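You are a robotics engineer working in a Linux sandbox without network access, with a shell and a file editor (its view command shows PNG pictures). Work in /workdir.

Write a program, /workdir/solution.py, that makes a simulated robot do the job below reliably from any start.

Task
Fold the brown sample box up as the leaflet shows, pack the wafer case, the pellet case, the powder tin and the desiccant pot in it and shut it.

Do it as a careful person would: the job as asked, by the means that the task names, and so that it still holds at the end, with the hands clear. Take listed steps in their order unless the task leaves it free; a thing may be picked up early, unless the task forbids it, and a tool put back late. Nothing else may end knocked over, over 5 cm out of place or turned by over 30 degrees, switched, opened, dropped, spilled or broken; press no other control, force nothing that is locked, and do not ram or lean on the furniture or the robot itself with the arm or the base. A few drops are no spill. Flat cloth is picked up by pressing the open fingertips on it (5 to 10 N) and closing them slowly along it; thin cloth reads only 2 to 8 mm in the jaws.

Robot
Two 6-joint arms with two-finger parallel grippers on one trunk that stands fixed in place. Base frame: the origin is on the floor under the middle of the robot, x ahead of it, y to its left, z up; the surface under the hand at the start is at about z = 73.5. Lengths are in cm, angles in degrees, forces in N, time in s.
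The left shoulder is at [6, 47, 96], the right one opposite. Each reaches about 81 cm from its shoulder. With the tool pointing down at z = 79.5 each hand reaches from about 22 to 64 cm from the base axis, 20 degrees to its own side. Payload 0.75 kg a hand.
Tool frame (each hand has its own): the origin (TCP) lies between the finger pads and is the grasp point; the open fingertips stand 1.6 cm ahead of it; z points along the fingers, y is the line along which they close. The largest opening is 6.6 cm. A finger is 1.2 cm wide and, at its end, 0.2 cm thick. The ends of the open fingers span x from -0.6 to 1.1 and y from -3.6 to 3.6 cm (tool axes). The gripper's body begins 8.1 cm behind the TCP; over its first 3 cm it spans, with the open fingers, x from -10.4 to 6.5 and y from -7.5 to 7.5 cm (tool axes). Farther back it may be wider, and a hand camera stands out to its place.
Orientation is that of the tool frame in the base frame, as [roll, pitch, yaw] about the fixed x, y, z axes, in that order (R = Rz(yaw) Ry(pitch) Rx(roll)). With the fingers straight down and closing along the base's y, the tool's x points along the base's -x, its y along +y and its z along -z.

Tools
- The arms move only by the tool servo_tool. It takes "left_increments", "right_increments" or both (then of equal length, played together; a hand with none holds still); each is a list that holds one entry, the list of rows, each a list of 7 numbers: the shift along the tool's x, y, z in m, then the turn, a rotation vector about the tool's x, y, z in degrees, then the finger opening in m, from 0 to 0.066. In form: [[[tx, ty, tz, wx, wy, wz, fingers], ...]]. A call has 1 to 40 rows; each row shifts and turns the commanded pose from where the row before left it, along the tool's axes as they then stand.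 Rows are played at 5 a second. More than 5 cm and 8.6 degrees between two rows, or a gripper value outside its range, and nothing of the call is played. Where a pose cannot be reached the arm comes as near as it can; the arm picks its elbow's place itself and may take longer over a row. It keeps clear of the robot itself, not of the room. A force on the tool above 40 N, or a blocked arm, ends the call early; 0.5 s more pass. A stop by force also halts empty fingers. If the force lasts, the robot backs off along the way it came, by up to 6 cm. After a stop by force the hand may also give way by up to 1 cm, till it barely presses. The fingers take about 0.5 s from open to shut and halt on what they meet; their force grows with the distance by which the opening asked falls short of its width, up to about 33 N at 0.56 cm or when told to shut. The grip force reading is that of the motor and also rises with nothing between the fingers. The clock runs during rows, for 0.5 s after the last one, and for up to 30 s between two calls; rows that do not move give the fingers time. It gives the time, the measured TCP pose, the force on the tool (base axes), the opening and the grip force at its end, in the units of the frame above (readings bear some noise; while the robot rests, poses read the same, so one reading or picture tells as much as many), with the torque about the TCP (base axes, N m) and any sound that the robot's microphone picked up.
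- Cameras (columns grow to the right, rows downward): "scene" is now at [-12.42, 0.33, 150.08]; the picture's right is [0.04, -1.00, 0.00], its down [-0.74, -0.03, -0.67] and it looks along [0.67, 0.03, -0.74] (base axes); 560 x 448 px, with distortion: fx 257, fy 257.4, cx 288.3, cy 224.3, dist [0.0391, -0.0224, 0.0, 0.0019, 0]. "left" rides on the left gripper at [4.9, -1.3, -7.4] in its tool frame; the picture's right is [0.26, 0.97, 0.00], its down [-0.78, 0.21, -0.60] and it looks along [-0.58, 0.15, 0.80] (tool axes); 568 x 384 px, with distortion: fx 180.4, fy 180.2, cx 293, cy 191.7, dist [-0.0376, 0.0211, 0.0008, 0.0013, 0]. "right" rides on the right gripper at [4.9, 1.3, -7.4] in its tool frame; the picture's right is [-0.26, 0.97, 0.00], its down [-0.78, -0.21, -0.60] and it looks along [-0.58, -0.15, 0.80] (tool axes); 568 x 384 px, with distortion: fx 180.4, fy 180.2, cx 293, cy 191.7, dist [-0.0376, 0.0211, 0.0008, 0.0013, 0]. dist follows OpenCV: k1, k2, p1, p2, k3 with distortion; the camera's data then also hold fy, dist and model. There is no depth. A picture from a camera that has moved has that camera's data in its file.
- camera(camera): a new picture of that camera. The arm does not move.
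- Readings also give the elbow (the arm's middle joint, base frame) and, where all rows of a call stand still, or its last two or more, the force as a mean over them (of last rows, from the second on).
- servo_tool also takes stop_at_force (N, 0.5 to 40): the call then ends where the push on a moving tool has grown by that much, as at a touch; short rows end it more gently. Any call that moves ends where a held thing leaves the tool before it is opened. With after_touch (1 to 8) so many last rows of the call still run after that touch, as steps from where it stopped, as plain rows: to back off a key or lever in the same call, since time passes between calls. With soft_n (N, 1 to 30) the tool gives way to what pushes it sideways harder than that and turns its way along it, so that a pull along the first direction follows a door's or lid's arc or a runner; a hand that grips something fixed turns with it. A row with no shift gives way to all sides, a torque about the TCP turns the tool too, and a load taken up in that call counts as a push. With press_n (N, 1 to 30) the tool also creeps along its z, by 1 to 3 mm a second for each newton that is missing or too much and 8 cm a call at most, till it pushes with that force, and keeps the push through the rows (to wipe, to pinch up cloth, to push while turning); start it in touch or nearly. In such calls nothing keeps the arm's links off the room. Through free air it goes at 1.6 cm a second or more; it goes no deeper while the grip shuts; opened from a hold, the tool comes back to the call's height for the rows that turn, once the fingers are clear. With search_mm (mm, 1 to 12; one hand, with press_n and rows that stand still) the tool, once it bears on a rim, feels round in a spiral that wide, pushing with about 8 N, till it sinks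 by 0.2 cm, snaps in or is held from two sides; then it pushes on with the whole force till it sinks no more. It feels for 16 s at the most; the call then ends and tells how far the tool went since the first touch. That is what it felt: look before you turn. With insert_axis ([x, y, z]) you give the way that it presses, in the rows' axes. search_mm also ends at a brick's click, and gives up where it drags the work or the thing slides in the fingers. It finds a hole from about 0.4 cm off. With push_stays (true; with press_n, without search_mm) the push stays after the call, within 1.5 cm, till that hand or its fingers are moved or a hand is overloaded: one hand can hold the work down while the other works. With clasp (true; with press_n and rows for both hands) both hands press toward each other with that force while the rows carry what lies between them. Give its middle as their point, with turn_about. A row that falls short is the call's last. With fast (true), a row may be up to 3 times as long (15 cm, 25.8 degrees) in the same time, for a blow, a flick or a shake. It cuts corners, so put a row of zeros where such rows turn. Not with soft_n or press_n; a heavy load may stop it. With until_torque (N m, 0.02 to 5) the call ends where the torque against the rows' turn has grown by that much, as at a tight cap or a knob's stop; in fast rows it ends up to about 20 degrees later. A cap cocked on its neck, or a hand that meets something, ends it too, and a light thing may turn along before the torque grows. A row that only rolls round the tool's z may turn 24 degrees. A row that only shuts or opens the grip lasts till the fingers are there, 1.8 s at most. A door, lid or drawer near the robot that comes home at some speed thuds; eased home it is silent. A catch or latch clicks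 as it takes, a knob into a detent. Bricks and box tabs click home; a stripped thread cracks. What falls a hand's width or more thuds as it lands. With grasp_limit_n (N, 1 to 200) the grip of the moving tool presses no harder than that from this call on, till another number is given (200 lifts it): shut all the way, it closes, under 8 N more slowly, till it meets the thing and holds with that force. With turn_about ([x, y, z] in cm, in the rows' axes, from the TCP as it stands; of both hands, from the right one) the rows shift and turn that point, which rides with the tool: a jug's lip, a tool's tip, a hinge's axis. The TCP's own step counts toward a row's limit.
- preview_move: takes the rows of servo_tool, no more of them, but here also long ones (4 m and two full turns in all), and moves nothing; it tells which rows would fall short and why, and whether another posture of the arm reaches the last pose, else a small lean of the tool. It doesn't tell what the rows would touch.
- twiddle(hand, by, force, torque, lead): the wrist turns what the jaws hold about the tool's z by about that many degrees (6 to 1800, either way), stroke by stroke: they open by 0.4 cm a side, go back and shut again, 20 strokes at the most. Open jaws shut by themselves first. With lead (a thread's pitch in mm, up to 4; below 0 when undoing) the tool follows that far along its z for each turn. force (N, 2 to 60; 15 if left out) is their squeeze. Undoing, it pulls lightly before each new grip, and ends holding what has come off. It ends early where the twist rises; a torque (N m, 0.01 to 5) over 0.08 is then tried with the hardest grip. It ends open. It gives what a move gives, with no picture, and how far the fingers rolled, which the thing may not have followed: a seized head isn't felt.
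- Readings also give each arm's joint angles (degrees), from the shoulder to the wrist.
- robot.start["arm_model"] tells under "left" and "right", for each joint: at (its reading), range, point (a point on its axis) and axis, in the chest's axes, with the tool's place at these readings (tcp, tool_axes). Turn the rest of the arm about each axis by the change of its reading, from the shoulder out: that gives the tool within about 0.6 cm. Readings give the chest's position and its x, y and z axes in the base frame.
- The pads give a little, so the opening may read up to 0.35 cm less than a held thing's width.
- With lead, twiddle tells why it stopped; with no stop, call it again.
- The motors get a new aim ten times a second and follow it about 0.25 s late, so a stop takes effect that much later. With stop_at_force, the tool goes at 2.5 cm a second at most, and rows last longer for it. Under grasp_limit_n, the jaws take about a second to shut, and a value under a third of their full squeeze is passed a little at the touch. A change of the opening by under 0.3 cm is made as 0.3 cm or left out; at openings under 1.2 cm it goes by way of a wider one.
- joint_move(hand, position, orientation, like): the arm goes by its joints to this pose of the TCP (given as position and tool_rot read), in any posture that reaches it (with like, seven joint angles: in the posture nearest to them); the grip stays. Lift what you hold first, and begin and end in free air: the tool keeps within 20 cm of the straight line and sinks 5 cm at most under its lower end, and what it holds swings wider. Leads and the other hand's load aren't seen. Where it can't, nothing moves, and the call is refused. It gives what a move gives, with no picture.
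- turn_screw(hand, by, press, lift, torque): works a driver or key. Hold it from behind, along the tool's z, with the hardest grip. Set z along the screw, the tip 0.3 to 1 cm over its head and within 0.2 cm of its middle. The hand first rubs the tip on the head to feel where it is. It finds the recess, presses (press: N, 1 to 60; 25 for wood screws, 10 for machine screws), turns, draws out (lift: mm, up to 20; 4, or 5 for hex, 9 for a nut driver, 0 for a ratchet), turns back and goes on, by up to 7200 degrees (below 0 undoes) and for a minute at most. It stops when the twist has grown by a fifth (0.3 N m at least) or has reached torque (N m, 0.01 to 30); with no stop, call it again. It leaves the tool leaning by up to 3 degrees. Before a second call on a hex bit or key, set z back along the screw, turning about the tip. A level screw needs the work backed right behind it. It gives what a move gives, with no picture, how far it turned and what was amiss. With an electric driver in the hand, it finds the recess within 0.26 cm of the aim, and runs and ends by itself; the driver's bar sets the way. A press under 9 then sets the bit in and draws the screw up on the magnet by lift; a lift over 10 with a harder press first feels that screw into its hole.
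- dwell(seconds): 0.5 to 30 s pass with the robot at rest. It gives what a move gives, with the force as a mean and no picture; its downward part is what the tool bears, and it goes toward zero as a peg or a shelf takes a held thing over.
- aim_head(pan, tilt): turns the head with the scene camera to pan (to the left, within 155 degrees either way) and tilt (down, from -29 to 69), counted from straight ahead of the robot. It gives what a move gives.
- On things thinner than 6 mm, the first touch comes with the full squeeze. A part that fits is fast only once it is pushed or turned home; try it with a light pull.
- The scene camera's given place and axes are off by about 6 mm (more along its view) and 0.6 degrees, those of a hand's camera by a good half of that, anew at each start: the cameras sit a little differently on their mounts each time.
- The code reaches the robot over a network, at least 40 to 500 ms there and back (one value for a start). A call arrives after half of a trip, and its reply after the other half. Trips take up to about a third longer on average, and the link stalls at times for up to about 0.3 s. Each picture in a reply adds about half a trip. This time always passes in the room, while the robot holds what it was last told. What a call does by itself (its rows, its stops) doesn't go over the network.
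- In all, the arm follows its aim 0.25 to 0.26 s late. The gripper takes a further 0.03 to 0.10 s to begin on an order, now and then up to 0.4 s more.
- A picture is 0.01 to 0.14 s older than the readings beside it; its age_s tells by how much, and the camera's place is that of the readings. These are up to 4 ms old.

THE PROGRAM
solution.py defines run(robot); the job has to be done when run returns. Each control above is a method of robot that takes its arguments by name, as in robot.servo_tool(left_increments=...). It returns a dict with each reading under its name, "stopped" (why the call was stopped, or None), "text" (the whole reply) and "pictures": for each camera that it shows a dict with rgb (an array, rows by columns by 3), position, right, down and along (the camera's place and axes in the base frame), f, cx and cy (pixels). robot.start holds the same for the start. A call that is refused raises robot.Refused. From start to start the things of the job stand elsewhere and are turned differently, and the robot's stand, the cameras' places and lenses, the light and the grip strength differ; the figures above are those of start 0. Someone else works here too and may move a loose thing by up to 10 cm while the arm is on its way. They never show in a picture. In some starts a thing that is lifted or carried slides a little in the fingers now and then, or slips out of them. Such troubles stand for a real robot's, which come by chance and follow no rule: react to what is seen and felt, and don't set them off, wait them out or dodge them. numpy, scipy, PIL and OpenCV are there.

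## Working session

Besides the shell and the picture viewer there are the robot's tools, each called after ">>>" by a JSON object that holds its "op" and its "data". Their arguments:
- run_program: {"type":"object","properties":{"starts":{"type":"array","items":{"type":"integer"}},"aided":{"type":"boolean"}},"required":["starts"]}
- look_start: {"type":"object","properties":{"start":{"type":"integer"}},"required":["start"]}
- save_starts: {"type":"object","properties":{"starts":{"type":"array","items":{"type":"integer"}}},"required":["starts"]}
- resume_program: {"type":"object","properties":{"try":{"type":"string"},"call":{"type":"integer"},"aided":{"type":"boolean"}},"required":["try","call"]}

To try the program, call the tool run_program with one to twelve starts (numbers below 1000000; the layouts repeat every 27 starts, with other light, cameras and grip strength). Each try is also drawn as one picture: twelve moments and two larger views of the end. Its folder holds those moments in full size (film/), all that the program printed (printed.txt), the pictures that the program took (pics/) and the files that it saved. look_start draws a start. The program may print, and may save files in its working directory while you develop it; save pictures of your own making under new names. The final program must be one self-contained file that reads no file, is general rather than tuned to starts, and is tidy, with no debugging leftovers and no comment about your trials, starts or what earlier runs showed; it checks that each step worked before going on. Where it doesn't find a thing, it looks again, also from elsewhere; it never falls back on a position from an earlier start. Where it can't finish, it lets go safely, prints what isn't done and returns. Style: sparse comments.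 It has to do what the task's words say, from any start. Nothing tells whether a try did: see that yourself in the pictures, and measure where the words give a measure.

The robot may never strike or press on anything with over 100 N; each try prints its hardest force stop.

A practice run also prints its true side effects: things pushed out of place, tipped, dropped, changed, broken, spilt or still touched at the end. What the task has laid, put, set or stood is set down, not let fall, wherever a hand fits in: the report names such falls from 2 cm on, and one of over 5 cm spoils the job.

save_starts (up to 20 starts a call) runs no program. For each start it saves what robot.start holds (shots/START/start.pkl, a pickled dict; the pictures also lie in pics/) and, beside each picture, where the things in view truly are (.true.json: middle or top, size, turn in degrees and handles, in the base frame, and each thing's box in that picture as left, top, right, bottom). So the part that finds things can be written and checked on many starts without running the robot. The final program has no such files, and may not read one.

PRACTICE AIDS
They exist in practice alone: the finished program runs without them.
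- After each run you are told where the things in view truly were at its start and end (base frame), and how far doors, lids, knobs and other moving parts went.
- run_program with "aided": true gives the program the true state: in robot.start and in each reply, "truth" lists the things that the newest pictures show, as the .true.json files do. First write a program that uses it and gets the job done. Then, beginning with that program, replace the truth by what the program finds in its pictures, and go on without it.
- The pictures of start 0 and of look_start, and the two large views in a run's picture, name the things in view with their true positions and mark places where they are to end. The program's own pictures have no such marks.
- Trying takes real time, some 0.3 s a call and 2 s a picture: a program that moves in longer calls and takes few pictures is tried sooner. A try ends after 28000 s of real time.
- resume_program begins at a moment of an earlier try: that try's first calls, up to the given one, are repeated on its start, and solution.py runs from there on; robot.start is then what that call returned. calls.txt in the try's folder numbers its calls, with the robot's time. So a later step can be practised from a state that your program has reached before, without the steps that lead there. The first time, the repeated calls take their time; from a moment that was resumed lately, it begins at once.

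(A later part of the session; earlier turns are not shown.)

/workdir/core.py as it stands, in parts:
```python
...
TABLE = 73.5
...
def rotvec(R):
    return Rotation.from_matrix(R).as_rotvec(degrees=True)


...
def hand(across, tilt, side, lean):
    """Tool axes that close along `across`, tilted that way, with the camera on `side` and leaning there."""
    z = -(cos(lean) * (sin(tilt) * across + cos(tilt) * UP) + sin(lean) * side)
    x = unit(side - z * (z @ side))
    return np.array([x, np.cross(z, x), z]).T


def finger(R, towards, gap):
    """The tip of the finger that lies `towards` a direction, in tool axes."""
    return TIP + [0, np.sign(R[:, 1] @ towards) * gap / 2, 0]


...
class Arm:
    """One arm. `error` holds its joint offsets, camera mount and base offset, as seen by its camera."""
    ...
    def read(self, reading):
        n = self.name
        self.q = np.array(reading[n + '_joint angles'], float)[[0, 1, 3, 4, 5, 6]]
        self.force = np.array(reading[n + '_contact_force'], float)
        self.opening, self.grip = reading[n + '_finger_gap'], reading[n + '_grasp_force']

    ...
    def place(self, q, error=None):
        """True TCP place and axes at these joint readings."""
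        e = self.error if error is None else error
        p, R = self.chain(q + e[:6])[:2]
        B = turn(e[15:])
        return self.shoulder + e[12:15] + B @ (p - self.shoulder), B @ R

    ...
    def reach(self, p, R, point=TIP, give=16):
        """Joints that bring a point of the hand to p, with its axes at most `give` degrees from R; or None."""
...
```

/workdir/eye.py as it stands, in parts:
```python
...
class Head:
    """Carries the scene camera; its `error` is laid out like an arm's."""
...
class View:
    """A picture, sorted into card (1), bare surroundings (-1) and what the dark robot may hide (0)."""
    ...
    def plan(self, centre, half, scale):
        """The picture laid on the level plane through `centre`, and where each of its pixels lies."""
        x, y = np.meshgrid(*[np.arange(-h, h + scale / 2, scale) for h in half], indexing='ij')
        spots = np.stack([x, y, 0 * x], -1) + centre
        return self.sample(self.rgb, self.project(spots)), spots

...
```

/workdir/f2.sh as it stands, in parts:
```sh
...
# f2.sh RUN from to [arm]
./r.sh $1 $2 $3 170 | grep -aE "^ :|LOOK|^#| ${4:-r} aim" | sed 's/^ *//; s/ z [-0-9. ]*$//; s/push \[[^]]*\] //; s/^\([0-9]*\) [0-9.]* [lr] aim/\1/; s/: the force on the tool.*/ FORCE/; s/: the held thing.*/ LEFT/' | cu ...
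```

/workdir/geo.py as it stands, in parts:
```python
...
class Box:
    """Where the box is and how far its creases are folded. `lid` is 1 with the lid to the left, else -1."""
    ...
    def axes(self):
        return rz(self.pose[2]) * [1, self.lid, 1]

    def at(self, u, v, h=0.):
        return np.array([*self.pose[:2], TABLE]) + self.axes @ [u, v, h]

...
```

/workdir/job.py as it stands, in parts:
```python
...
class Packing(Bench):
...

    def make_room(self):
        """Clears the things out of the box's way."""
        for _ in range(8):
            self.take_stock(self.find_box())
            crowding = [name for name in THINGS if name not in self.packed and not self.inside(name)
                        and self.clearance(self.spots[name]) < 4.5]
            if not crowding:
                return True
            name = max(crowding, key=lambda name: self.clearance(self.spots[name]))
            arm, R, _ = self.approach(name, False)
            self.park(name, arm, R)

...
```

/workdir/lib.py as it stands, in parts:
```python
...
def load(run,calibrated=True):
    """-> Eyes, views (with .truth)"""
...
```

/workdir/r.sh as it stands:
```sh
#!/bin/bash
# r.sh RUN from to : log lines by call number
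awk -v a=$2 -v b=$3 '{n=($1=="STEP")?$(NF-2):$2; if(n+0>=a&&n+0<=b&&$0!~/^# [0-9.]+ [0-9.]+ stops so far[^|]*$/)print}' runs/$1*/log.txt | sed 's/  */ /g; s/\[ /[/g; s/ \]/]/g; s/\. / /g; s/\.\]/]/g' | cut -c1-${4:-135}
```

View /workdir/v/a.png

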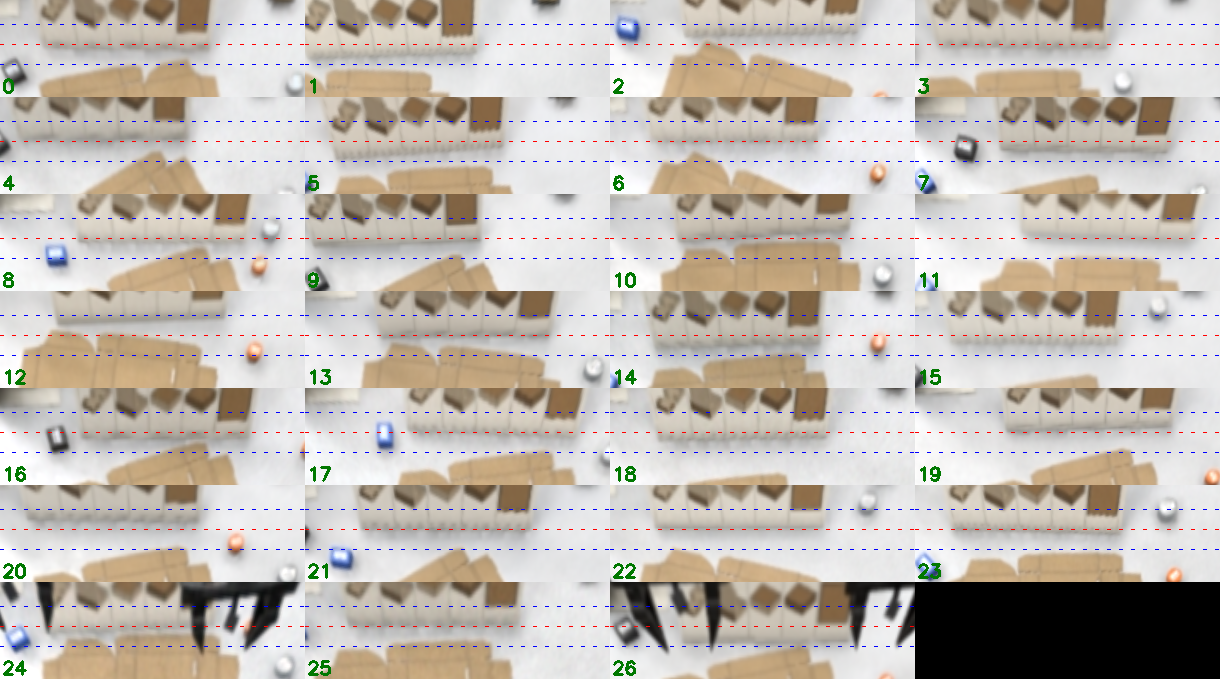

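```bash
cd /workdir && sed -n '100,103p' runs/051_start158/calls.txt | cut -c1-300; python3 - <<'EOF'
import pickle,numpy as np
exec(open('core.py').read()+open('geo.py').read())
np.set_printoptions(precision=1,suppress=True,linewidth=150)
import glob
for run in sorted(glob.glob('runs/051_*')):
    with open(run+'/stages.pkl','rb') as f:
        while True:
            st=pickle.load(f)
            if st['stage']==('fold_ears','back'): break
    b=st['box']; box=Box(41.8,-5.9*b['lid'],-5.1*b['lid'],b['lid']); a=Arm.__new__(Arm); vars(a).update(st['arms'][1 if b['lid']>0 else 0])
    U,V=box.axes.T[:2]; R=hand(U,22,-V,28); outer=finger(R,U,4)
    q=a.reach(box.at(14.07,-4.5,1.2),R,outer); p,S=a.place(q)
    print(run[-3:],q,'lean',np.linalg.norm(rotvec(S@R.T)).round(0),'err',a.error[:6],a.error[12:15])
EOF
python3 -c "
import pickle;st=pickle.load(open('/workdir/shots/0/start.pkl','rb'));print([j['range'] for j in st['arm_model']['right']['joints']] if 'joints' in st['arm_model']['right'] else str(st['arm_model']['right'])[:600])"
```

```text
100 197.2 s servo_tool
101 202.0 s servo_tool
102 204.0 s servo_tool
103 205.5 s servo_tool
135 [ 24.9  68.8  36.6  36.3  78.8 -62.9] lean 0.0 err [-0.   0.  -0.3 -0.8  1.7  0.5] [ 0.3 -0.2 -0.1]
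139 [ 24.3  69.6  35.1  36.7  79.4 -60.4] lean 0.0 err [ 0.4 -0.   0.  -1.2  1.7 -1.7] [ 0.1  0.3 -0. ]
142 [ 24.1  69.2  35.1  36.   81.7 -63. ] lean 2.0 err [ 0.9  0.1 -0.4 -2.1 -1.6  1.3] [-0.3  0.1 -0.2]
147 [ 25.3  69.3  34.9  34.4  81.8 -62.7] lean 2.0 err [ 0.2  0.  -0.2 -0.4 -1.7  1.3] [-0.2 -0.1 -0.2]
151 [ 27.7  68.9  36.4  27.1  80.4 -61.1] lean 2.0 err [-1.6 -0.5  0.2  6.6 -1.3 -0.5] [ 0.1 -0.4 -0.3]
152 [ 25.7  69.8  34.2  32.3  82.4 -60. ] lean 2.0 err [-0.  -0.3 -0.3  1.5 -2.1 -1. ] [-0.2 -0.3 -0.3]
153 [ 24.4  69.7  35.7  36.9  80.2 -63.5] lean 2.0 err [-0.1  0.2 -0.3  0.6  0.3 -0.2] [-0.1  0.1 -0. ]
154 [ 24.9  69.2  35.3  35.1  81.7 -61.3] lean 2.0 err [ 0.3  0.  -0.3 -1.  -1.6 -0.3] [-0.3  0.1 -0.3]
155 [ 24.8  69.8  35.7  36.7  80.3 -64.5] lean 2.0 err [-0.3 -0.   0.1  0.8  0.   0.7] [ 0.  0. -0.]
156 [ 25.8  69.9  35.3  32.5  79.1 -65.3] lean 2.0 err [-0.9 -0.2 -0.1  4.6  1.4  2.3] [ 0.1 -0.3 -0.3]
157 [ 25.6  69.3  36.6  33.1  80.7 -61.1] lean 2.0 err [-0.9  0.1 -0.4  4.1 -0.7 -2.6] [ 0.1 -0.1 -0. ]
158 [ 26.1  67.7  38.4  34.5  74.3 -61.6] lean 0.0 err [-0.7 -0.  -0.2  1.1  5.1 -0.9] [ 0.6 -0.1 -0. ]
{'at': [54.3, 27.34, 0.0, 66.1, 0.01, 87.51, 54.15], 'range': [[-175.0, 175.0], [-104.0, 70.0], [0.0, 0.0], [2.0, 178.0], [-175.0, 175.0], [-105.0, 126.0], [-175.0, 175.0]], 'point': [[6.0, -47.0, -4.8], [6.0, -47.0, 0.0], [6.0, -47.0, 0.0], [17.13, -31.52, 23.91], [28.78, -15.3, 22.71], [34.6, -7.2, 22.11], [34.5, -7.34, 11.64]], 'axis': [[0.0, 0.0, 1.0], [-0.8121, 0.5836, 0.0], [0.0, 0.0, 0.0], [-0.8121, 0.5836, 0.0], [0.5825, 0.8106, -0.06], [-0.8121, 0.5836, 0.0002], [-0.0098, -0.0133, -0.9999]], 'slides': [False, False, False, False, False, False, False], 'tcp': [34.42, -7.46, 2.14], 'too
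```

```bash
cd /workdir && for d in runs/045_* runs/051_*; do s=${d#*start}; echo -n "$s L$((s%27)) "; ./r.sh ${d#runs/} 60 260 150 | grep -aE "aim \[1[12]\.[0-9]* -4.5 [12]\." | head -1 | sed 's/ z [-0-9. ]*$//; s/push \[[^]]*\] //; s/^ *[0-9]* [0-9.]* . aim//; s/ gap.*//' | tr '\n' ' '; ./r.sh ${d#runs/} 200 420 150 | grep -aE "aim \[1[01]\.[0-9]* 23 [12]\." | head -1 | sed 's/ z [-0-9. ]*$//; s/push \[[^]]*\] //; s/.*err//; s/ gap.*//' | tr -d '\n'; echo; done
```

```text
109 L1  [-0.23 0 -0.97] F [-12 5 2]
110 L2  [-0.26 0.1 -0.58] F [-10 4 4]
111 L3  [12.05 -4.5 2.12] err [-0.02 -0.14 -0.64] F [-12 -5 3] 
113 L5  [-0.07 -0.03 -0.6] F [-7 4 3]
114 L6  [12.2 -4.5 1.95] err [-0.19 -0.03 -0.1] F [-16 -7 5] 
116 L8  [12.12 -4.5 2.05] err [0.05 -0.17 -0.66] F [-11 -6 3]  [-0.07 0.05 -0.66] F [-9 5 4]
117 L9  [12.22 -4.5 1.91] err [-0.18 0.09 -0.68] F [-14 -7 3] 
118 L10  [-0.16 -0.02 -0.47] F [-8 5 2]
119 L11  [12.15 -4.5 2.01] err [-0.24 -0.09 -0.46] F [-9 -5 3]  [-0.13 0.1 -0.58] F [-10 5 4]
121 L13  [-0.15 0.29 -0.49] F [-9 4 4]
122 L14  [12.18 -4.5 1.98] err [-0.03 -0.02 -0.54] F [-9 -4 3]  [-0.12 -0.12 -0.49] F [-7 3 2]
123 L15 
135 L0  [12.14 -4.5 2.02] err [-0.25 0.03 -0.74] F [-12 5 3]  [-0.17 0.14 -0.54] F [-8 -4 3]
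139 L4  [12.2 -4.5 1.95] err [-0.18 0.02 -0.73] F [-7 -2 3]  [-0.21 0.2 -0.55] F [-10 4 4]
142 L7  [-0.15 0.21 -0.56] F [-8 5 3]
147 L12  [-0.1 0.02 -0.44] F [-5 2 2]
151 L16  [12.2 -4.5 1.95] err [-0.24 -0.06 -0.84] F [-11 -6 3]  [-0.06 0.02 -0.59] F [-9 5 3]
152 L17  [-0.09 0.08 -0.39] F [-8 4 3]
153 L18  [12.08 -4.5 2.09] err [-0.22 -0.06 -0.27] F [-9 -5 3]  [-0.08 0.11 -0.39] F [-6 3 3]
154 L19  [-0.2 0.06 -0.6] F [-10 5 3]
155 L20  [-0.13 -0.02 -0.47] F [-8 4 3]
156 L21  [-0.22 0.07 -0.63] F [-10 6 4]
157 L22  [-0.1 0.04 -0.65] F [-7 5 3]
158 L23  [12.22 -4.5 1.92] err [0.27 0.29 1.19] F [-26 -13 10]  [-0.15 0.13 -0.47] F [-10 4 4]
```

```bash
cd /workdir && for d in runs/045_* runs/051_* runs/04[0-3]*; do s=${d#*start}; echo -n "$s L$((s%27)) "; n=$(grep -a 'STEP fold_side 1' $d/log.txt | head -1 | awk '{print $5}'); [ -z "$n" ] && { echo; continue; }; ./r.sh ${d#runs/} $n $((n+130)) 150 | grep -a -B2 -m1 -E "aim \[8.0[0-9] -4.5 3" | grep -aE "aim \[1[0-9]" | tail -1| sed 's/ z [-0-9. ]*$//; s/push \[[^]]*\] //; s/^ *[0-9]* [0-9.]* . aim//; s/ gap.*//' | tr -d '\n'; echo; done | awk 'NF>3' | sort -k2.2n | cut -c1-80; python3 - <<'EOF'
import cv2
a=cv2.imread('/workdir/runs/051_start158/film/03_193s.png'); b=cv2.imread('/workdir/runs/051_start158/film/04_267s.png'); print(a.shape)
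import numpy as np,glob
f=sorted(glob.glob('/workdir/runs/051_start158/pics/*right.png')); print(f[12:22])
EOF
```

```text
109 L1  [12.2 -4.55 1.85] err [-0.32 0.04 -0.76] F [9 4 7]
110 L2  [12.23 -4.55 1.81] err [-0.3 -0.12 -0.81] F [-3 0 3]
111 L3  [12.05 -4.5 2.12] err [-0.02 -0.14 -0.64] F [-12 -5 3]
113 L5  [12.16 -4.5 2] err [0.38 0.22 0.11] F [-1 -1 4]
114 L6  [12.2 -4.5 1.95] err [-0.19 -0.03 -0.1] F [-16 -7 5]
116 L8  [12.12 -4.5 2.05] err [0.05 -0.17 -0.66] F [-11 -6 3]
117 L9  [12.22 -4.5 1.91] err [-0.18 0.09 -0.68] F [-14 -7 3]
118 L10  [12.22 -4.53 1.93] err [-0.3 -0.06 -0.72] F [-3 -1 2]
119 L11  [12.15 -4.5 2.01] err [-0.24 -0.09 -0.46] F [-9 -5 3]
121 L13  [12.23 -4.55 1.91] err [-0.3 -0.06 -0.68] F [1 1 2]
122 L14  [12.18 -4.5 1.98] err [-0.03 -0.02 -0.54] F [-9 -4 3]
123 L15  [12.22 -4.53 1.93] err [-0.18 -0.14 -0.87] F [-6 -3 3]
135 L0  [12.14 -4.5 2.02] err [-0.25 0.03 -0.74] F [-12 5 3]
139 L4  [12.2 -4.5 1.95] err [-0.18 0.02 -0.73] F [-7 -2 3]
142 L7  [12.22 -4.55 1.93] err [-0.05 -0.06 -0.5] F [3 1 2]
147 L12  [12.18 -4.55 2] err [-0.18 -0.16 -0.68] F [-1 -0 3]
151 L16  [12.2 -4.5 1.95] err [-0.24 -0.06 -0.84] F [-11 -6 3]
152 L17  [12.15 -4.53 1.86] err [-0.1 -0.33 -0.68] F [11 5 -2]
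153 L18  [12.08 -4.5 2.09] err [-0.22 -0.06 -0.27] F [-9 -5 3]
154 L19  [12.16 -4.5 2] err [-0.13 -0.22 -0.52] F [-12 -6 3]
155 L20  [12.18 -4.53 1.99] err [-0.23 -0.13 -0.67] F [2 1 2]
156 L21  [12.18 -4.58 1.99] err [-0.36 -0.05 -0.91] F [2 1 4]
157 L22  [12.18 -4.52 1.9] err [0.29 -0.31 -0.37] F [8 4 -1]
54 L0  [12.11 -4.5 2.06] err [-0.26 0.01 -0.61] F [-12 6 3]
58 L4  [12.23 -4.5 1.9] err [0.14 0.12 -0.83] F [-14 -6 4]
66 L12  [12.12 -4.5 2.05] err [-0.17 -0.05 -0.94] F [-12 -6 3]
75 L21  [12.2 -4.49 1.85] err [-0.21 -0.19 -0.68] F [-5 -3 3]
77 L23  [12.15 -4.5 2.02] err [0.33 0.37 0.98] F [-19 -10 8]
79 L25  [12.2 -4.49 1.85] err [0.15 -0.43 -0.45] F [-9 -5 3]
(400, 640, 3)
['/workdir/runs/051_start158/pics/080_right.png', '/workdir/runs/051_start158/pics/094_right.png', '/workdir/runs/051_start158/pics/101_right.png', '/workdir/runs/051_start158/pics/120_right.png', '/workdir/runs/051_start158/pics/135_right.png', '/workdir/runs/051_start158/pics/149_right.png', '/workdir/runs/051_start158/pics/155_right.png', '/workdir/runs/051_start158/pics/167_right.png', '/workdir/runs/051_start158/pics/178_right.png', '/workdir/runs/051_start158/pics/192_right.png']
```

```bash
cd /workdir && python3 - <<'EOF'
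import json,glob,pickle,numpy as np,cv2
exec(open('core.py').read()+open('geo.py').read()+open('eye.py').read())
from PIL import Image
T=[]
for r in '051_start158 043_start77 045_start113 051_start142 045_start122 045_start114 051_start153 045_start109'.split():
    d='runs/'+r
    if not glob.glob(d+'/stages.pkl') or len(glob.glob(d+'/pics/*scene.png'))<3: d=[x for x in sorted(glob.glob('runs/*start'+r.split('start')[1])) if len(glob.glob(x+'/pics/*scene.png'))>20][-1]
    with open(d+'/stages.pkl','rb') as f:
        while True:
            st=pickle.load(f)
            if st['stage']==('make_room',): break
    fn=sorted(glob.glob(d+'/pics/*scene.png'))[1]
    c=json.load(open(fn[:-4]+'.json')); c={k:np.array(v) if isinstance(v,list) else v for k,v in c.items()}; c['rgb']=np.array(Image.open(fn).convert('RGB'))
    h=Head(); h.error=st['head']; v=View(c,h)
    im,sp=v.plan([66,-8,TABLE],(12,20),.125)
    im=np.clip((im[::-1,::-1,::-1]-.3)*330,0,255).astype(np.uint8).copy()
    for x in 60,65,70:
        for c0 in range(0,321,40): cv2.line(im,(c0,int((78-x)*8)),(c0+5,int((78-x)*8)),(0,0,255) if x==65 else (255,0,0),1)
    cv2.putText(im,'%s L%d'%(r[9:],int(r[9:])%27),(2,186),0,.6,(0,120,0),2); T.append(im)
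cv2.imwrite('v/a.png',np.vstack([np.hstack(T[i:i+4]) for i in range(0,8,4)]))
EOF
```

```text
Traceback (most recent call last):
  File "<stdin>", line 10, in <module>
EOFError: Ran out of input
```

View /workdir/v/a.png

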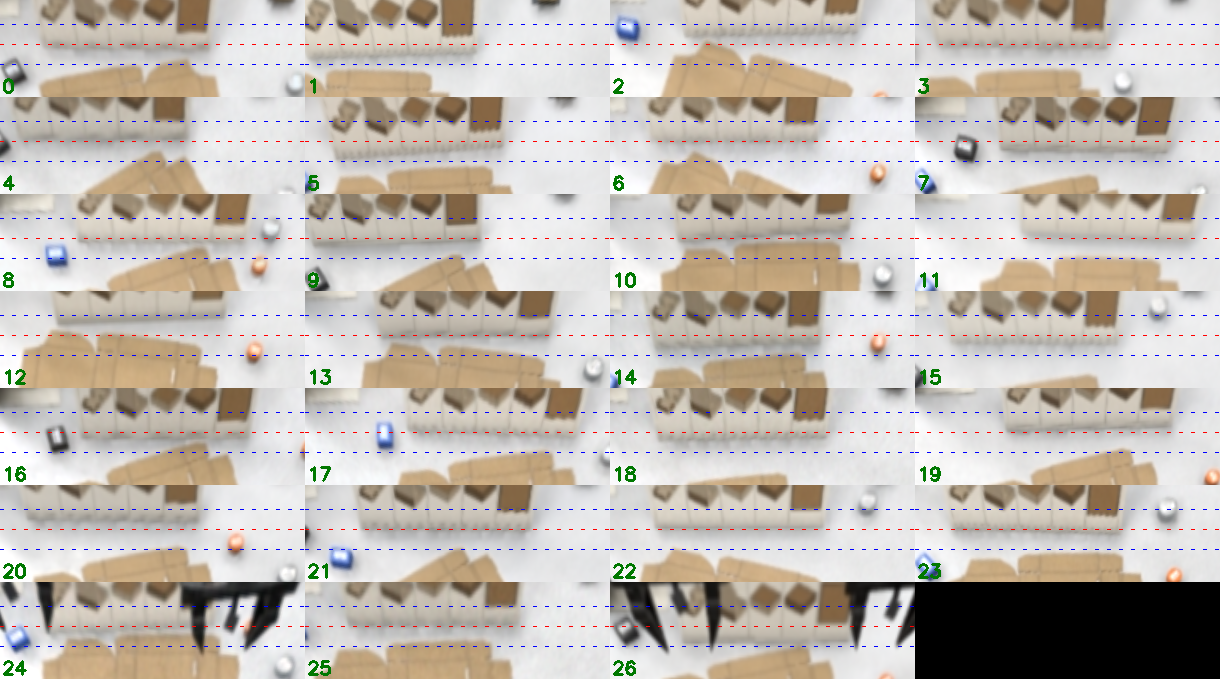

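```bash
cd /workdir && ls && wc -l core.py geo.py eye.py job.py solution.py && cat mk2.py
```

```text
__pycache__
armfit.py
ba.pkl
ba.py
cal1.pkl
cal1.py
cal2.py
calib.pkl
calib2.pkl
cam.py
core.py
core_ctx10.py
core_ctx11.py
core_ctx6.py
core_ctx7.py
dev.py
dev0.py
dev2.py
dev_ctx6.py
e.py
e1.py
ed.py
exp1.py
exp10.py
exp11.py
exp12.py
exp2.py
exp3.py
exp4.py
exp5.py
exp6.py
exp7.py
exp8.py
exp9.py
eye.py
eye_ctx10.py
eye_ctx11.py
eye_ctx7.py
eye_ctx8.py
f.sh
f2.sh
feas.py
fit0.py
fold.py
fold_ctx6.py
fr1.py
fr2.py
geo.py
geo_ctx11.py
gf.sh
grid.py
job.py
job0.py
job_ctx10.py
job_ctx11.py
job_ctx8.py
job_ctx9.py
kin.py
kin0.py
lay.py
lg.sh
lib.py
lib0.py
mk.py
mk.sh
mk2.py
mock.py
mosaic.py
pics
pin.py
plot.py
ps.py
pv.py
pv2.py
r.sh
rch.py
runs
sh4.py
shape.py
sheet.py
shots
sim.py
sim2.py
sl.sh
solution.py
start0
stiff.py
t1.py
t2.py
t3.py
t4.py
t5.py
t6.py
t7.py
tr.sh
two.sh
v
x1.py
x2.py
x3.py
xl.py
xr.py
   293 core.py
   103 geo.py
   301 eye.py
   798 job.py
  1605 solution.py
  3100 total
"""mk2.py [RUN STAGE] ; env STOP=stage ; 'clean' builds without dev"""
import sys,pickle,base64,glob,py_compile,os,zlib
src=''.join(open('/workdir/'+f).read() for f in('core.py','geo.py','eye.py','job.py')); res=None
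def key(s): return tuple(int(x) if x.lstrip('-').isdigit() else x for x in s.split(',')) if s else None
res=[]
for R_,S_ in zip(sys.argv[1::2],sys.argv[2::2]):
    run=glob.glob('/workdir/runs/'+R_+'*')[0]
    with open(run+'/stages.pkl','rb') as f:
        while True:
            st=pickle.load(f)
            if st['stage']==key(S_): break
    res.append(base64.b64encode(zlib.compress(pickle.dumps(st)))); print('resume',run,'call',st['n'])
if sys.argv[1:]!=['clean']: src+=open('/workdir/dev2.py').read()+'\nRESUME=%r\nSTOP=%r\n'%(res,key(os.environ.get('STOP')))
if os.environ.get('X'): src+=open('/workdir/'+os.environ['X']).read()
open('/workdir/solution.py','w').write(src); py_compile.compile('/workdir/solution.py',doraise=True)
```

```bash
cd /workdir && sed -n 1,420p job.py
```

```text
# ---------------------------------------------------------------- at the table

# For the calibration: how far the camera swings outward, the hand tilts back and outward, and its height.
SURVEY = ((20, 0, 10, 16), (0, -5, 35, 8), (-15, 25, 5, 7), (45, -15, -5, 9),
          (90, 25, 10, 7), (100, -22, 28, 8), (80, 0, 0, 11), (30, 10, 25, 6))
NAMES = {-1: 'near ', 1: 'far '}


def anywhere(name, low=.1, high=110):
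    return [{name: a} for a in np.arange(low, high, 9)]


class Bench:
    """The hands, the eyes and the box. The `fore` hand works at the box's front, the `aft` hand at its lid."""

    def __init__(self, robot):
        self.robot, self.body = robot, Body(robot)
        self.eyes, self.move = Eyes(self.body), self.body.move
        self.box, self.doubts = None, []

    def axes(self):
        return self.box.axes.T[:2]

    def across(self, arm, lean=0., tilt=0.):
        """Hand axes that close across the box and lean to the arm's own end of it."""
        U, V = self.axes()
        return hand(U, tilt, V if arm is self.aft else -V, lean)

    def along(self, arm, tilt):
        """Hand axes that close along the box and tilt to the arm's own end of it."""
        U, V = self.axes()
        return hand(V if arm is self.aft else -V, tilt, -U, 0)

    def handy(self, v, span):
        """The u, within `span`, at which the arms reach the box best at v."""
        return np.clip(42 - self.box.at(0, v)[0], -span, span)

    def rise(self, arm, height):
        p = arm.aimed()[0]
        return [Way(rows=2)] * bool(arm.push.any()) + [Way([p[0], p[1], max(p[2], TABLE + height)], give=35)]

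    def withdraw(self, arm):
        """Takes a hand up and to its own end of the box."""
        v = -12 if arm is self.fore else 30 if self.box.angle['front'] > 78 else 24
        spot = self.box.at(self.handy(v, 3) - 2, v, 12)
        return arm, self.rise(arm, 11) + [Way(spot, self.along(arm, 22), step=4.5, give=35)]

    def part(self):
        self.move(self.withdraw(self.fore), self.withdraw(self.aft), grasp_limit_n=200)
        self.body.settle()

    def aside(self):
        self.move(*[(arm, self.rise(arm, 14) + [Way([32, arm.shoulder[1], 96], DOWN, 6.6, step=4.5, give=30)])
                    for arm in self.body.arms], grasp_limit_n=200)
        self.body.settle()

    def let_go(self):
        """Eases off, opens the fingers and backs out along them."""
        plans = []
        for arm in self.body.arms:
            p, R = arm.aimed()
            back = 7 * R[:, 2] * (p[2] < TABLE + 20)
            plans.append((arm, [Way(rows=2), Way(gap=arm.opening + 1.5, rows=2), Way(p - back, step=2, give=40)]))
        self.move(*plans)

    def scenes(self):
        """Pictures of the table with the hands aside: straight on, then with the head turned to either side."""
        self.aside()
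        yield self.eyes.take(self.eyes.head)[0]
        pan, tilt = self.robot.start['head pan, tilt']
        for swing in 20, -20:
            self.body.call('aim_head', pan=pan + swing, tilt=tilt)
            view = self.eyes.take(self.eyes.head)[0]
            self.body.call('aim_head', pan=pan, tilt=tilt)
            yield view

    def find_box(self):
        for scene in self.scenes():
            if self.box and self.eyes.follow(self.box, [scene], self.doubts, .8):
                return scene
            found = self.eyes.search(scene, self.box, self.doubts[0] if self.doubts else [])
            if self.eyes.follow(found, [scene], self.doubts):
                self.box = found
                self.fore, self.aft = (self.body.right, self.body.left)[::found.lid]
                return scene
        raise Failed('the box is not to be seen')

    def look(self, expected=()):
        self.box.angle.update(expected)
        if not self.eyes.follow(self.box, self.eyes.take(*self.eyes.holders), self.doubts):
            raise Failed('the box is not where it was')
        return self.box.angle

    def survey(self, swing, back, out, height):
        plans = []
        for arm, v in (self.fore, -9), (self.aft, 21):
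            R = turn([arm.sign * out, -back, 0]) @ rz(arm.sign * swing) @ DOWN
            sight = R @ [-.25, 0, 1]
            best = self.box.at(self.handy(v, 6), v) + sight / sight[2] * height
            for p in np.linspace(best, [40, -28 * arm.sign, best[2]], 11):
                if arm.reach(p, R, give=0) is not None:
                    break
            plans.append((arm, [Way(p, R, 6.6, step=4.5)]))
        self.move(*plans)
        return self.eyes.take(*self.body.arms)

    def calibrate(self):
        """Learns where the hands and cameras truly are, from many views of the flat blank."""
        self.box = None
        self.find_box()
        before = self.box.corners()
        views = [view for pose in SURVEY for view in self.survey(*pose)]
        views.append(self.find_box())
        if np.abs(self.box.corners() - before).max() > .4:
            return False
        share = self.eyes.fit(self.box, views, (4, 3, 2, 1.2, .7, .4, .25, .25), learn=True)
        for arm in self.body.arms:
            self.eyes.sight_fingers(arm, [view for view in views if view.holder is arm])
        self.edge = bare_table(views[-1])[2]
        return share > .8

    def place(self, work):
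        """Where the box lies best within both arms' reach for a piece of work."""
        x, y, yaw = {'near side': (np.clip(self.edge + 15.5, 43, 48), -3, 0),
                     'walls': (41.5, -6.2, -5),
                     'far wing': (41.5, -12.5, 8),
                     'near wing': (np.clip(self.edge + 14.3, 44, 47.3), -16.5, 0),
                     'packing': (42, -4, 0)}[work]
        return Box(x, y * self.box.lid, yaw * self.box.lid, self.box.lid)

    def prop(self, arm, u, v, tilt, force=18):
        """Bears down on the card with shut fingers."""
        at = self.box.at
        return arm, self.rise(arm, 9) + [Way(at(u, v, 9), self.along(arm, tilt), 0, give=30), Way(rows=2),
                                         Way(at(u, v, 1.5), give=30), Way(at(u, v, CARD + .1), step=.5),
                                         Way(push=-force * UP, rows=4)]

    def shift(self, work, within=1.):
        """Slides the box to its place under two fingertips. An arm that pushes outward jams if it bears hard."""
        goal = self.place(work)
        for _ in range(3):
            if max(np.linalg.norm(goal.at(0, v) - self.box.at(0, v)) for v in (-8, 22)) < within:
                return
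            holds = [(arm, self.handy(v, 4), v) for arm, v in ((self.fore, -1 if self.box.angle['front'] else -10.5),
                                                               (self.aft, 20))]
            self.move(*[self.prop(arm, u, v, 17, 7) for arm, u, v in holds])
            boxes = [Box(*pose, goal.lid) for pose in np.linspace(self.box.pose, goal.pose, 6)]
            plans = []
            for arm, u, v in holds:
                path = [box.at(u, v, arm.tip()[2] - TABLE) for box in boxes]
                pull = (path[-1] - path[0]) / max(np.linalg.norm(path[-1] - path[0]), 1)
                push = (7 - 3 * pull @ unit(path[0] - arm.shoulder)) * (.6 * pull - UP)
                plans.append((arm, [Way(p, self.along(arm, 17), push=push, rows=2, give=30) for p in path] +
                              [Way(push=push, rows=2)]))
            self.move(*plans)
            self.box.pose = goal.pose.copy()
            self.part()
            self.look()


# ---------------------------------------------------------------- folding

FRONT = [dict(front=f, top=t, inner=i) for f, t, i in (
    (.1, .1, .1), (.1, 4, 8), (20, 4, 7), (35, 5, 7), (37, 33, 6), (45, 45, 25), (50, 45, 60), (90, 88, 92))]
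LID = [dict(back=b, lid=a) for b, a in (
    (.1, .1), (10, 3), (17, 2), (26, 2), (42, 4), (46, 25), (46, 46), (65, 55), (80, 65), (88, 80), (90, 90))]


def rest(angle):
    """The angle that a crease springs back to."""
    return .555 * angle - 4.2


class Folding(Bench):
    def pinch_up(self, arm, squeeze, hinge, out, side, length, angle):
        """One finger stands beside a flat flap's crease, the other takes it by its edge, and the hand tips over."""
        hinge, out, side = self.box.at(*hinge), self.box.axes @ [*out, 0], self.box.axes @ [*side, 0]
        gap, press = min(6.6, length + 2.2), -21 * UP
        R, beside = hand(out, 5.5, side, 0), hinge + (length + .45) * out
        outer, inner = finger(R, out, gap), finger(R, -out, gap)
        self.move((arm, self.rise(arm, 7) + [Way(beside + 7 * UP, R, gap, point=outer), Way(beside + 1.6 * UP, point=outer),
                                             Way(beside + .8 * UP, step=.4, point=outer)]), grasp_limit_n=200)
        arm.trim()
        self.move((arm, [Way(beside, step=.3, point=outer), Way(push=press, rows=4, point=outer)]))

        # The outer fingertip has to skim the table, to meet an edge that is so thin.
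        table, tilt = arm.tip(outer), -.5
        foot = table - gap * out + CARD * UP
        for _ in range(4):
            self.move((arm, [Way(foot, hand(out, tilt, side, 0), push=press, rows=3, point=inner)]))
            foot, excess = arm.tip(inner), arm.tip(outer)[2] - table[2] - .07
            if abs(excess) < .05:
                break
            tilt += atan2(excess, gap)
        self.move((arm, [Way(gap=length - .5, push=press), Way(push=press, rows=5)]), grasp_limit_n=squeeze)
        inner = finger(R, -out, arm.opening)
        foot, last = arm.tip(inner), -atan2(length * sin(angle), arm.opening - length + length * cos(angle))
        for tilt, rows in zip(np.linspace(tilt, last, 7)[1:], (4, 3, 3, 3, 3, 3)):
            self.move((arm, [Way(foot, hand(out, tilt, side, 0), push=press - 4 * out, rows=rows, point=inner)]))
            if arm.grip < 2:
                break
        held, foot = arm.grip > 2, arm.tip(inner)
        self.move((arm, [Way(push=press / 4, rows=2, point=inner), Way(gap=length + 1.6, point=inner),
                         Way(foot + UP + .4 * out, point=inner), Way(foot + 3 * UP + 1.5 * out, rows=2, point=inner)]))
        return held

    def start_flap(self, arm, started, *where):
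        """Creases a flat flap, so that its edge stays off the table; `started` is how it then stands."""
        for squeeze in 9, 7, 11:
            if sum(self.box.angle[name] for name in started) > 7:
                break
            held = self.pinch_up(arm, squeeze, *where)
            self.part()
            self.look(started if held else ())
        return sum(self.box.angle[name] for name in started) > 7

    def go_under(self, arm, edge, out, R, gap, low=0.):
        """Brings the outer fingertip near a raised edge, and gives the ways that take it underneath."""
        outer, spot = finger(R, out, gap), edge - (.7 * (edge[2] - TABLE) - low) * UP
        self.move((arm, [Way(spot + 1.2 * out + 6 * UP, R, gap, point=outer), Way(spot + 1.2 * out + 1.5 * UP, point=outer),
                         Way(spot + 1.2 * out + .7 * UP, step=.4, point=outer)]))
        arm.trim()
        return [Way(spot + 1.2 * out, step=.35, point=outer), Way(spot - .7 * out, push=-1.5 * out, step=.5, point=outer)]

    def sweep(self, arm, name, hinge, out, side, length, top, more, early, late):
        """Bends a started flap over to `top` degrees, with `more` force at the last; the hand's tilt and lean go
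        from `early` to `late`."""
        hinge, out, side = self.box.at(*hinge), self.box.axes @ [*out, 0], self.box.axes @ [*side, 0]
        R, S = (hand(out, tilt, side, lean) for tilt, lean in (early, late))
        start, low = min(self.box.angle[name], 40), .45 * sin(early[1])
        gap = 4 * (start < 40)
        outer = finger(R, out, gap)

        def arc(a, force, R=None, step=.6, r=length - 1.15):
            normal = cos(a) * UP - sin(a) * out
            return Way(hinge + (.12 + low * abs(cos(a))) * UP + r * (cos(a) * out + sin(a) * UP) - .12 * normal, R,
                       push=force * normal, step=step, point=outer)
        ways = self.go_under(arm, hinge + length * (cos(start) * out + sin(start) * UP), out, R, gap, low)
        self.move((arm, ways + [arc(22, 3, step=.5, r=length - .9), arc(38, 4), arc(60, 4, S)]))
        self.move((arm, [arc(a, 5) for a in np.linspace(60, top - 24, 6)[1:]] +
                   [arc(top, 5 + more, step=.4), arc(top, 5 + more)]), firm=True)
        back = [arc(a, force, step=1.5) for a, force in zip(np.linspace(top, rest(top) - 25, 5)[1:], (2, 1, 0, 0))]
        self.move((arm, back + [Way(back[-1].p + 5 * UP, point=outer)]))

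    def fold_flap(self, arm, name, prop, pinch_at, hinge, out, side, length, top, more, early, late):
        """Starts a flap if it lies flat, then bends it far enough over to stand by itself; gives its angle."""
        if not self.start_flap(arm, {name: 14}, pinch_at, out, side, length, 37):
            return 0
        A = self.box.axes
        over = self.box.at(*np.add(hinge, np.multiply(out, length - 1)), 7)
        self.move((arm, [Way(over, hand(A @ [*out, 0], early[0], A @ [*side, 0], early[1]))]))
        self.move(self.prop(self.aft if arm is self.fore else self.fore, *prop))
        self.sweep(arm, name, hinge, out, side, length, top, more, early, late)
        self.move(self.withdraw(arm))
        self.part()
        return self.look({name: rest(top - 8)})[name]

    def fold_side(self, s):
        name = NAMES[s] + 'side'
        self.doubts = [anywhere(name)] + [anywhere(NAMES[s] + ear, -36.1, 10) for ear in ('front ear', 'back ear')]
        self.shift('walls' if s > 0 else 'near side')
        tilts = ((22, 28), (10, 25)) if s > 0 else ((26, 5), (5, 15))
        return self.fold_flap(self.fore, name, (-2 * s, 5, 35), (8.1 * s, -5.5), (8.1 * s, -4.5), (s, 0), (0, -1),
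                              4.85, 156, 13, *tilts) > 68

    def fold_wing(self, s):
        name = NAMES[s] + 'wing'
        self.doubts = [anywhere(name)]
        self.shift(name)
        tilts = ((22, 28), (10, 28)) if s > 0 else ((26, 10), (8, 20))
        return self.fold_flap(self.aft, name, (-2.5 * s, 16.5, 22, 22), (7.75 * s, 23), (7.75 * s, 23), (s, 0), (0, 1),
                              3.95, 178, 7, *tilts) > 88 - 2 * self.tries

    def fold_lid_flap(self):
        """Leaves the flap short of square, so that its spring holds the lid shut."""
        self.doubts = [anywhere('flap')]
        self.shift('near wing', 2)
        return self.fold_flap(self.aft, 'flap', (0, 15, 22, 22), (-3, 26.7), (-3, 26.7), (0, 1), (-1, 0),
                              3.98, 110, 0, (30, 0), (28, 0)) > 46

    def fold_ear(self, arm, s, top):
        end, name = (1, NAMES[s] + 'back ear') if arm is self.aft else (-1, NAMES[s] + 'front ear')
        side = {NAMES[s] + 'side': max(self.box.angle[NAMES[s] + 'side'], 80)}
        start = 50 if self.box.angle[name] > 70 else -60

        def spot(a):
            return self.box.on(name, [s * 11.1, end * 11.4, -.5], **side, **{name: a})
        ways = self.rise(arm, 8) + [Way(spot(start) + 5 * UP, self.across(arm, 30, -15 if s > 0 else 0), 0),
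                                    Way(spot(start), step=1.5)]
        self.move((arm, ways + [Way(spot(a), step=1.2) for a in np.arange(top, start, -21)[::-1]]))
        self.move((arm, [Way(spot(a), step=2) for a in np.linspace(150, 65, 5)] + [Way(spot(65) + 5 * UP)]))
        self.box.angle[name] = 84

    def nudge(self, s):
        """Takes up the slack that folding the ears has left in a side's crease."""
        name = NAMES[s] + 'side'

        def spot(a, clear=.4):
            return self.box.on(name, [s * 12, -4.5, -clear], **{name: a})
        self.move((self.fore, self.rise(self.fore, 8) + [
            Way(spot(55, 2.6) + 5 * UP, self.across(self.fore, 25, -6 * s), 0), Way(spot(55, 2.6) + UP, step=1.5),
            Way(spot(75), step=1.5), Way(spot(97), step=.6), Way(spot(65, 1), step=1), Way(spot(65, 1) + 5 * UP)]))

    def fold_ears(self, which):
        names = {s: NAMES[s] + which + ' ear' for s in (1, -1)}
        self.doubts = [anywhere(side + 'side', 55, 100) for side in NAMES.values()]
        self.doubts += [anywhere(name, -36.1, 100) for name in names.values()]
        self.shift('walls', 2)
        back = which == 'back'
        self.move(self.prop(self.fore, 0, -5, 35) if back else self.prop(self.aft, 0, 3.3, 35))
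        for s, name in names.items():
            if self.box.angle[name] < 60:
                self.fold_ear(self.aft if back else self.fore, s, 170)
                if not back:
                    self.nudge(s)
        self.part()
        angle = self.look()
        return min(angle[name] for name in names.values()) >= 60

    def brace(self):
        """Clamps the near side and bears down, which holds the box and stops the front wall."""
        arm, at = self.aft, self.box.at
        self.move((arm, self.rise(arm, 9) + [
            Way(at(-10, 2, 8), self.across(arm, 32, -15), 5), Way(at(-8.9, 1, 2.8), step=1.5),
            Way(at(-8.4, .5, 1.3), gap=3, rows=2), Way(gap=0, rows=6), Way(rows=2),
            Way(at(-8.2, .5, .6), push=-18 * UP, rows=4)]), grasp_limit_n=25)

    def stand_side(self):
        self.move((self.aft, [Way(self.box.at(-8.1, .5, .6), self.across(self.aft, 32, 1), push=self.aft.push, rows=6)]))

    def on_wall(self, front, top, inner, tilt, gap, force, towards=1, r=3.4, clear=0., step=.8):
        """A fingertip on the outer face of the inner wall, r from its crease."""
        V, R, a = self.axes()[1], self.along(self.fore, tilt), front + top + inner
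        return Way(self.box.on('inner', [3.5, -13.2 - r, -.25 - clear], front=front, top=top, inner=inner), R, gap,
                   force * (cos(a) * UP + sin(a) * V), step=step, point=finger(R, towards * V, gap))

    def raise_front(self):
        """Lifts the front wall by the inner wall's edge, and creases the wall's top.

        A short lever sees to it that the top's crease gives, and not the inner wall's beside it."""
        arm, at, V = self.fore, self.box.at, self.axes()[1]

        def push(front, top, force, gap=6.6, r=1.6, **options):
            return self.on_wall(front, top, 11, 32, gap, force, -1, r, **options)
        ways = self.go_under(arm, self.box.on('inner', [3.5, -17.8, -CARD / 2]), -V, self.along(arm, 32), 4)
        self.move((arm, ways + [push(8, 2, 1, 4, 3.6), push(24, 3, 1, 4, 2.8), push(45, 4, 1.5, 5), push(78, 6, 2)]))
        self.stand_side()
        self.move((arm, [push(90, 20, 6, step=.4), push(90, 52, 7, step=.4)]))
        self.move((arm, [push(90, 72, 8, step=.3), push(89, 92, 9, step=.3), push(89, 92, 9)]))
        self.move((arm, [push(88, 55, 1), push(75, 40, 0, step=1.2), push(36, 36, 0, clear=1, step=1.5),
                         push(36, 36, 0, r=6.5, clear=1, step=2), Way(at(3.5, -18, 10))]))

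    def roll_front(self):
        """Rolls the inner wall over the ears and down, till the fingers are astride the double wall."""
        arm, push = self.fore, self.on_wall
        self.move((arm, [push(40, 30, 10, 42, 4.5, 0, clear=2, step=2), push(47, 40, 10, 42, 4.5, 0),
                         push(70, 50, 12, 40, 5, 2), push(88, 55, 15, 32, 6, 4)]), grasp_limit_n=200)
        for way in push(88, 80, 20, 20, 6, 6), push(85, 90, 35, 10, 5, 7), push(87, 90, 58, 3, 3.2, 7):
            self.move((arm, [way]))

    def roll_again(self):
        """The same for an inner wall that is bent already: it is not pressed till the front wall is up."""
        arm, V = self.fore, self.axes()[1]

        def push(front, r, tilt, gap, force=0, back=0):
            R = self.along(arm, tilt)
            return Way(self.box.on('front', [3.5, -7.68 - r, -.15], front=front) - back * R[:, 2], R, gap, -force * UP,
                       step=2 if back else .8, point=finger(R, -V, gap))
        self.move((arm, [push(42, 3.8, 48, 6.6, back=5), push(42, 3.8, 48, 6.6, back=.5), push(70, 3.6, 42, 6.6),
                         push(82, 3.3, 36, 6)]), grasp_limit_n=200)
        for way in push(82, 2.6, 30, 5, 2), push(74, 2.4, 14, 4.6, 5), push(76, 2.1, 3, 3.2, 6):
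            self.move((arm, [way]))

    def seat_front(self):
        """Squeezes the double wall by its foot, and presses it down till its tabs click into their slots.

        The inner wall goes down if the outer pad slips, or else as the hand tilts."""
        arm, at, V, heard = self.fore, self.box.at, self.axes()[1], self.body.clicks
        R, lift, press = self.along(arm, 0), 2 * V + 3 * UP, 2 * V - 22 * UP
        for squeeze, tilt in (14, 0), (200, -15), (200, -15):
            if arm.opening > 1.3:
                self.move((arm, [Way(at(3.5, -6.8, .9), R, 2.8, rows=2, step=.8)]))
            self.move((arm, [Way(at(3.5, -7.33, 1), R, 0, 2 * V, rows=4), Way(at(3.5, -7.33, 1.7), push=lift, rows=3),
                             Way(push=lift, rows=2)]), grasp_limit_n=200)
            if arm.opening < 1.3:
                self.move((arm, [Way(at(3.5, -7.33, .8), push=press, rows=6),
                                 Way(R=self.along(arm, tilt), push=press, rows=6, point=np.zeros(3))]),
                          firm=True, grasp_limit_n=squeeze)
            if self.body.clicks >= heard + 2:
                break
        self.move((arm, [Way(push=-4 * UP, rows=2), Way(gap=3, rows=4), Way(at(3.5, -7.33, 8))]))

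    def locked(self):
        angle = self.box.angle
        return angle['front'] > 78 and angle['top'] + angle['inner'] > 150

    def lock_front(self):
        arm, locked = self.fore, self.locked()
        self.doubts = [FRONT] + [anywhere(side + 'side', 45, 100) for side in NAMES.values()]
        if self.box.angle['front'] < 12:
            self.shift('walls', 1.5)
            if not self.start_flap(arm, FRONT[1], (0, -13.2), (0, -1), (-1, 0), 4.6, 42):
                return False
        self.move((arm, [Way(self.box.at(3.5, -19, 10), self.along(arm, 32))]))
        self.brace()
        rolled = self.box.angle['inner'] > 40
        if self.box.angle['top'] < 20 and not rolled:
            self.raise_front()
            if self.look(FRONT[4])['front'] < 25:
                return False
        else:
            self.stand_side()
        if locked:
            self.move((arm, [Way(self.box.at(3.5, -7.33, 9), self.along(arm, 0), 2.6), Way(self.box.at(3.5, -7.33, 3), step=1)]))
        else:
            self.move((arm, [Way(self.box.at(3.5, -19, 7), self.along(arm, 40))]))
            self.roll_again() if rolled else self.roll_front()
        self.seat_front()
```

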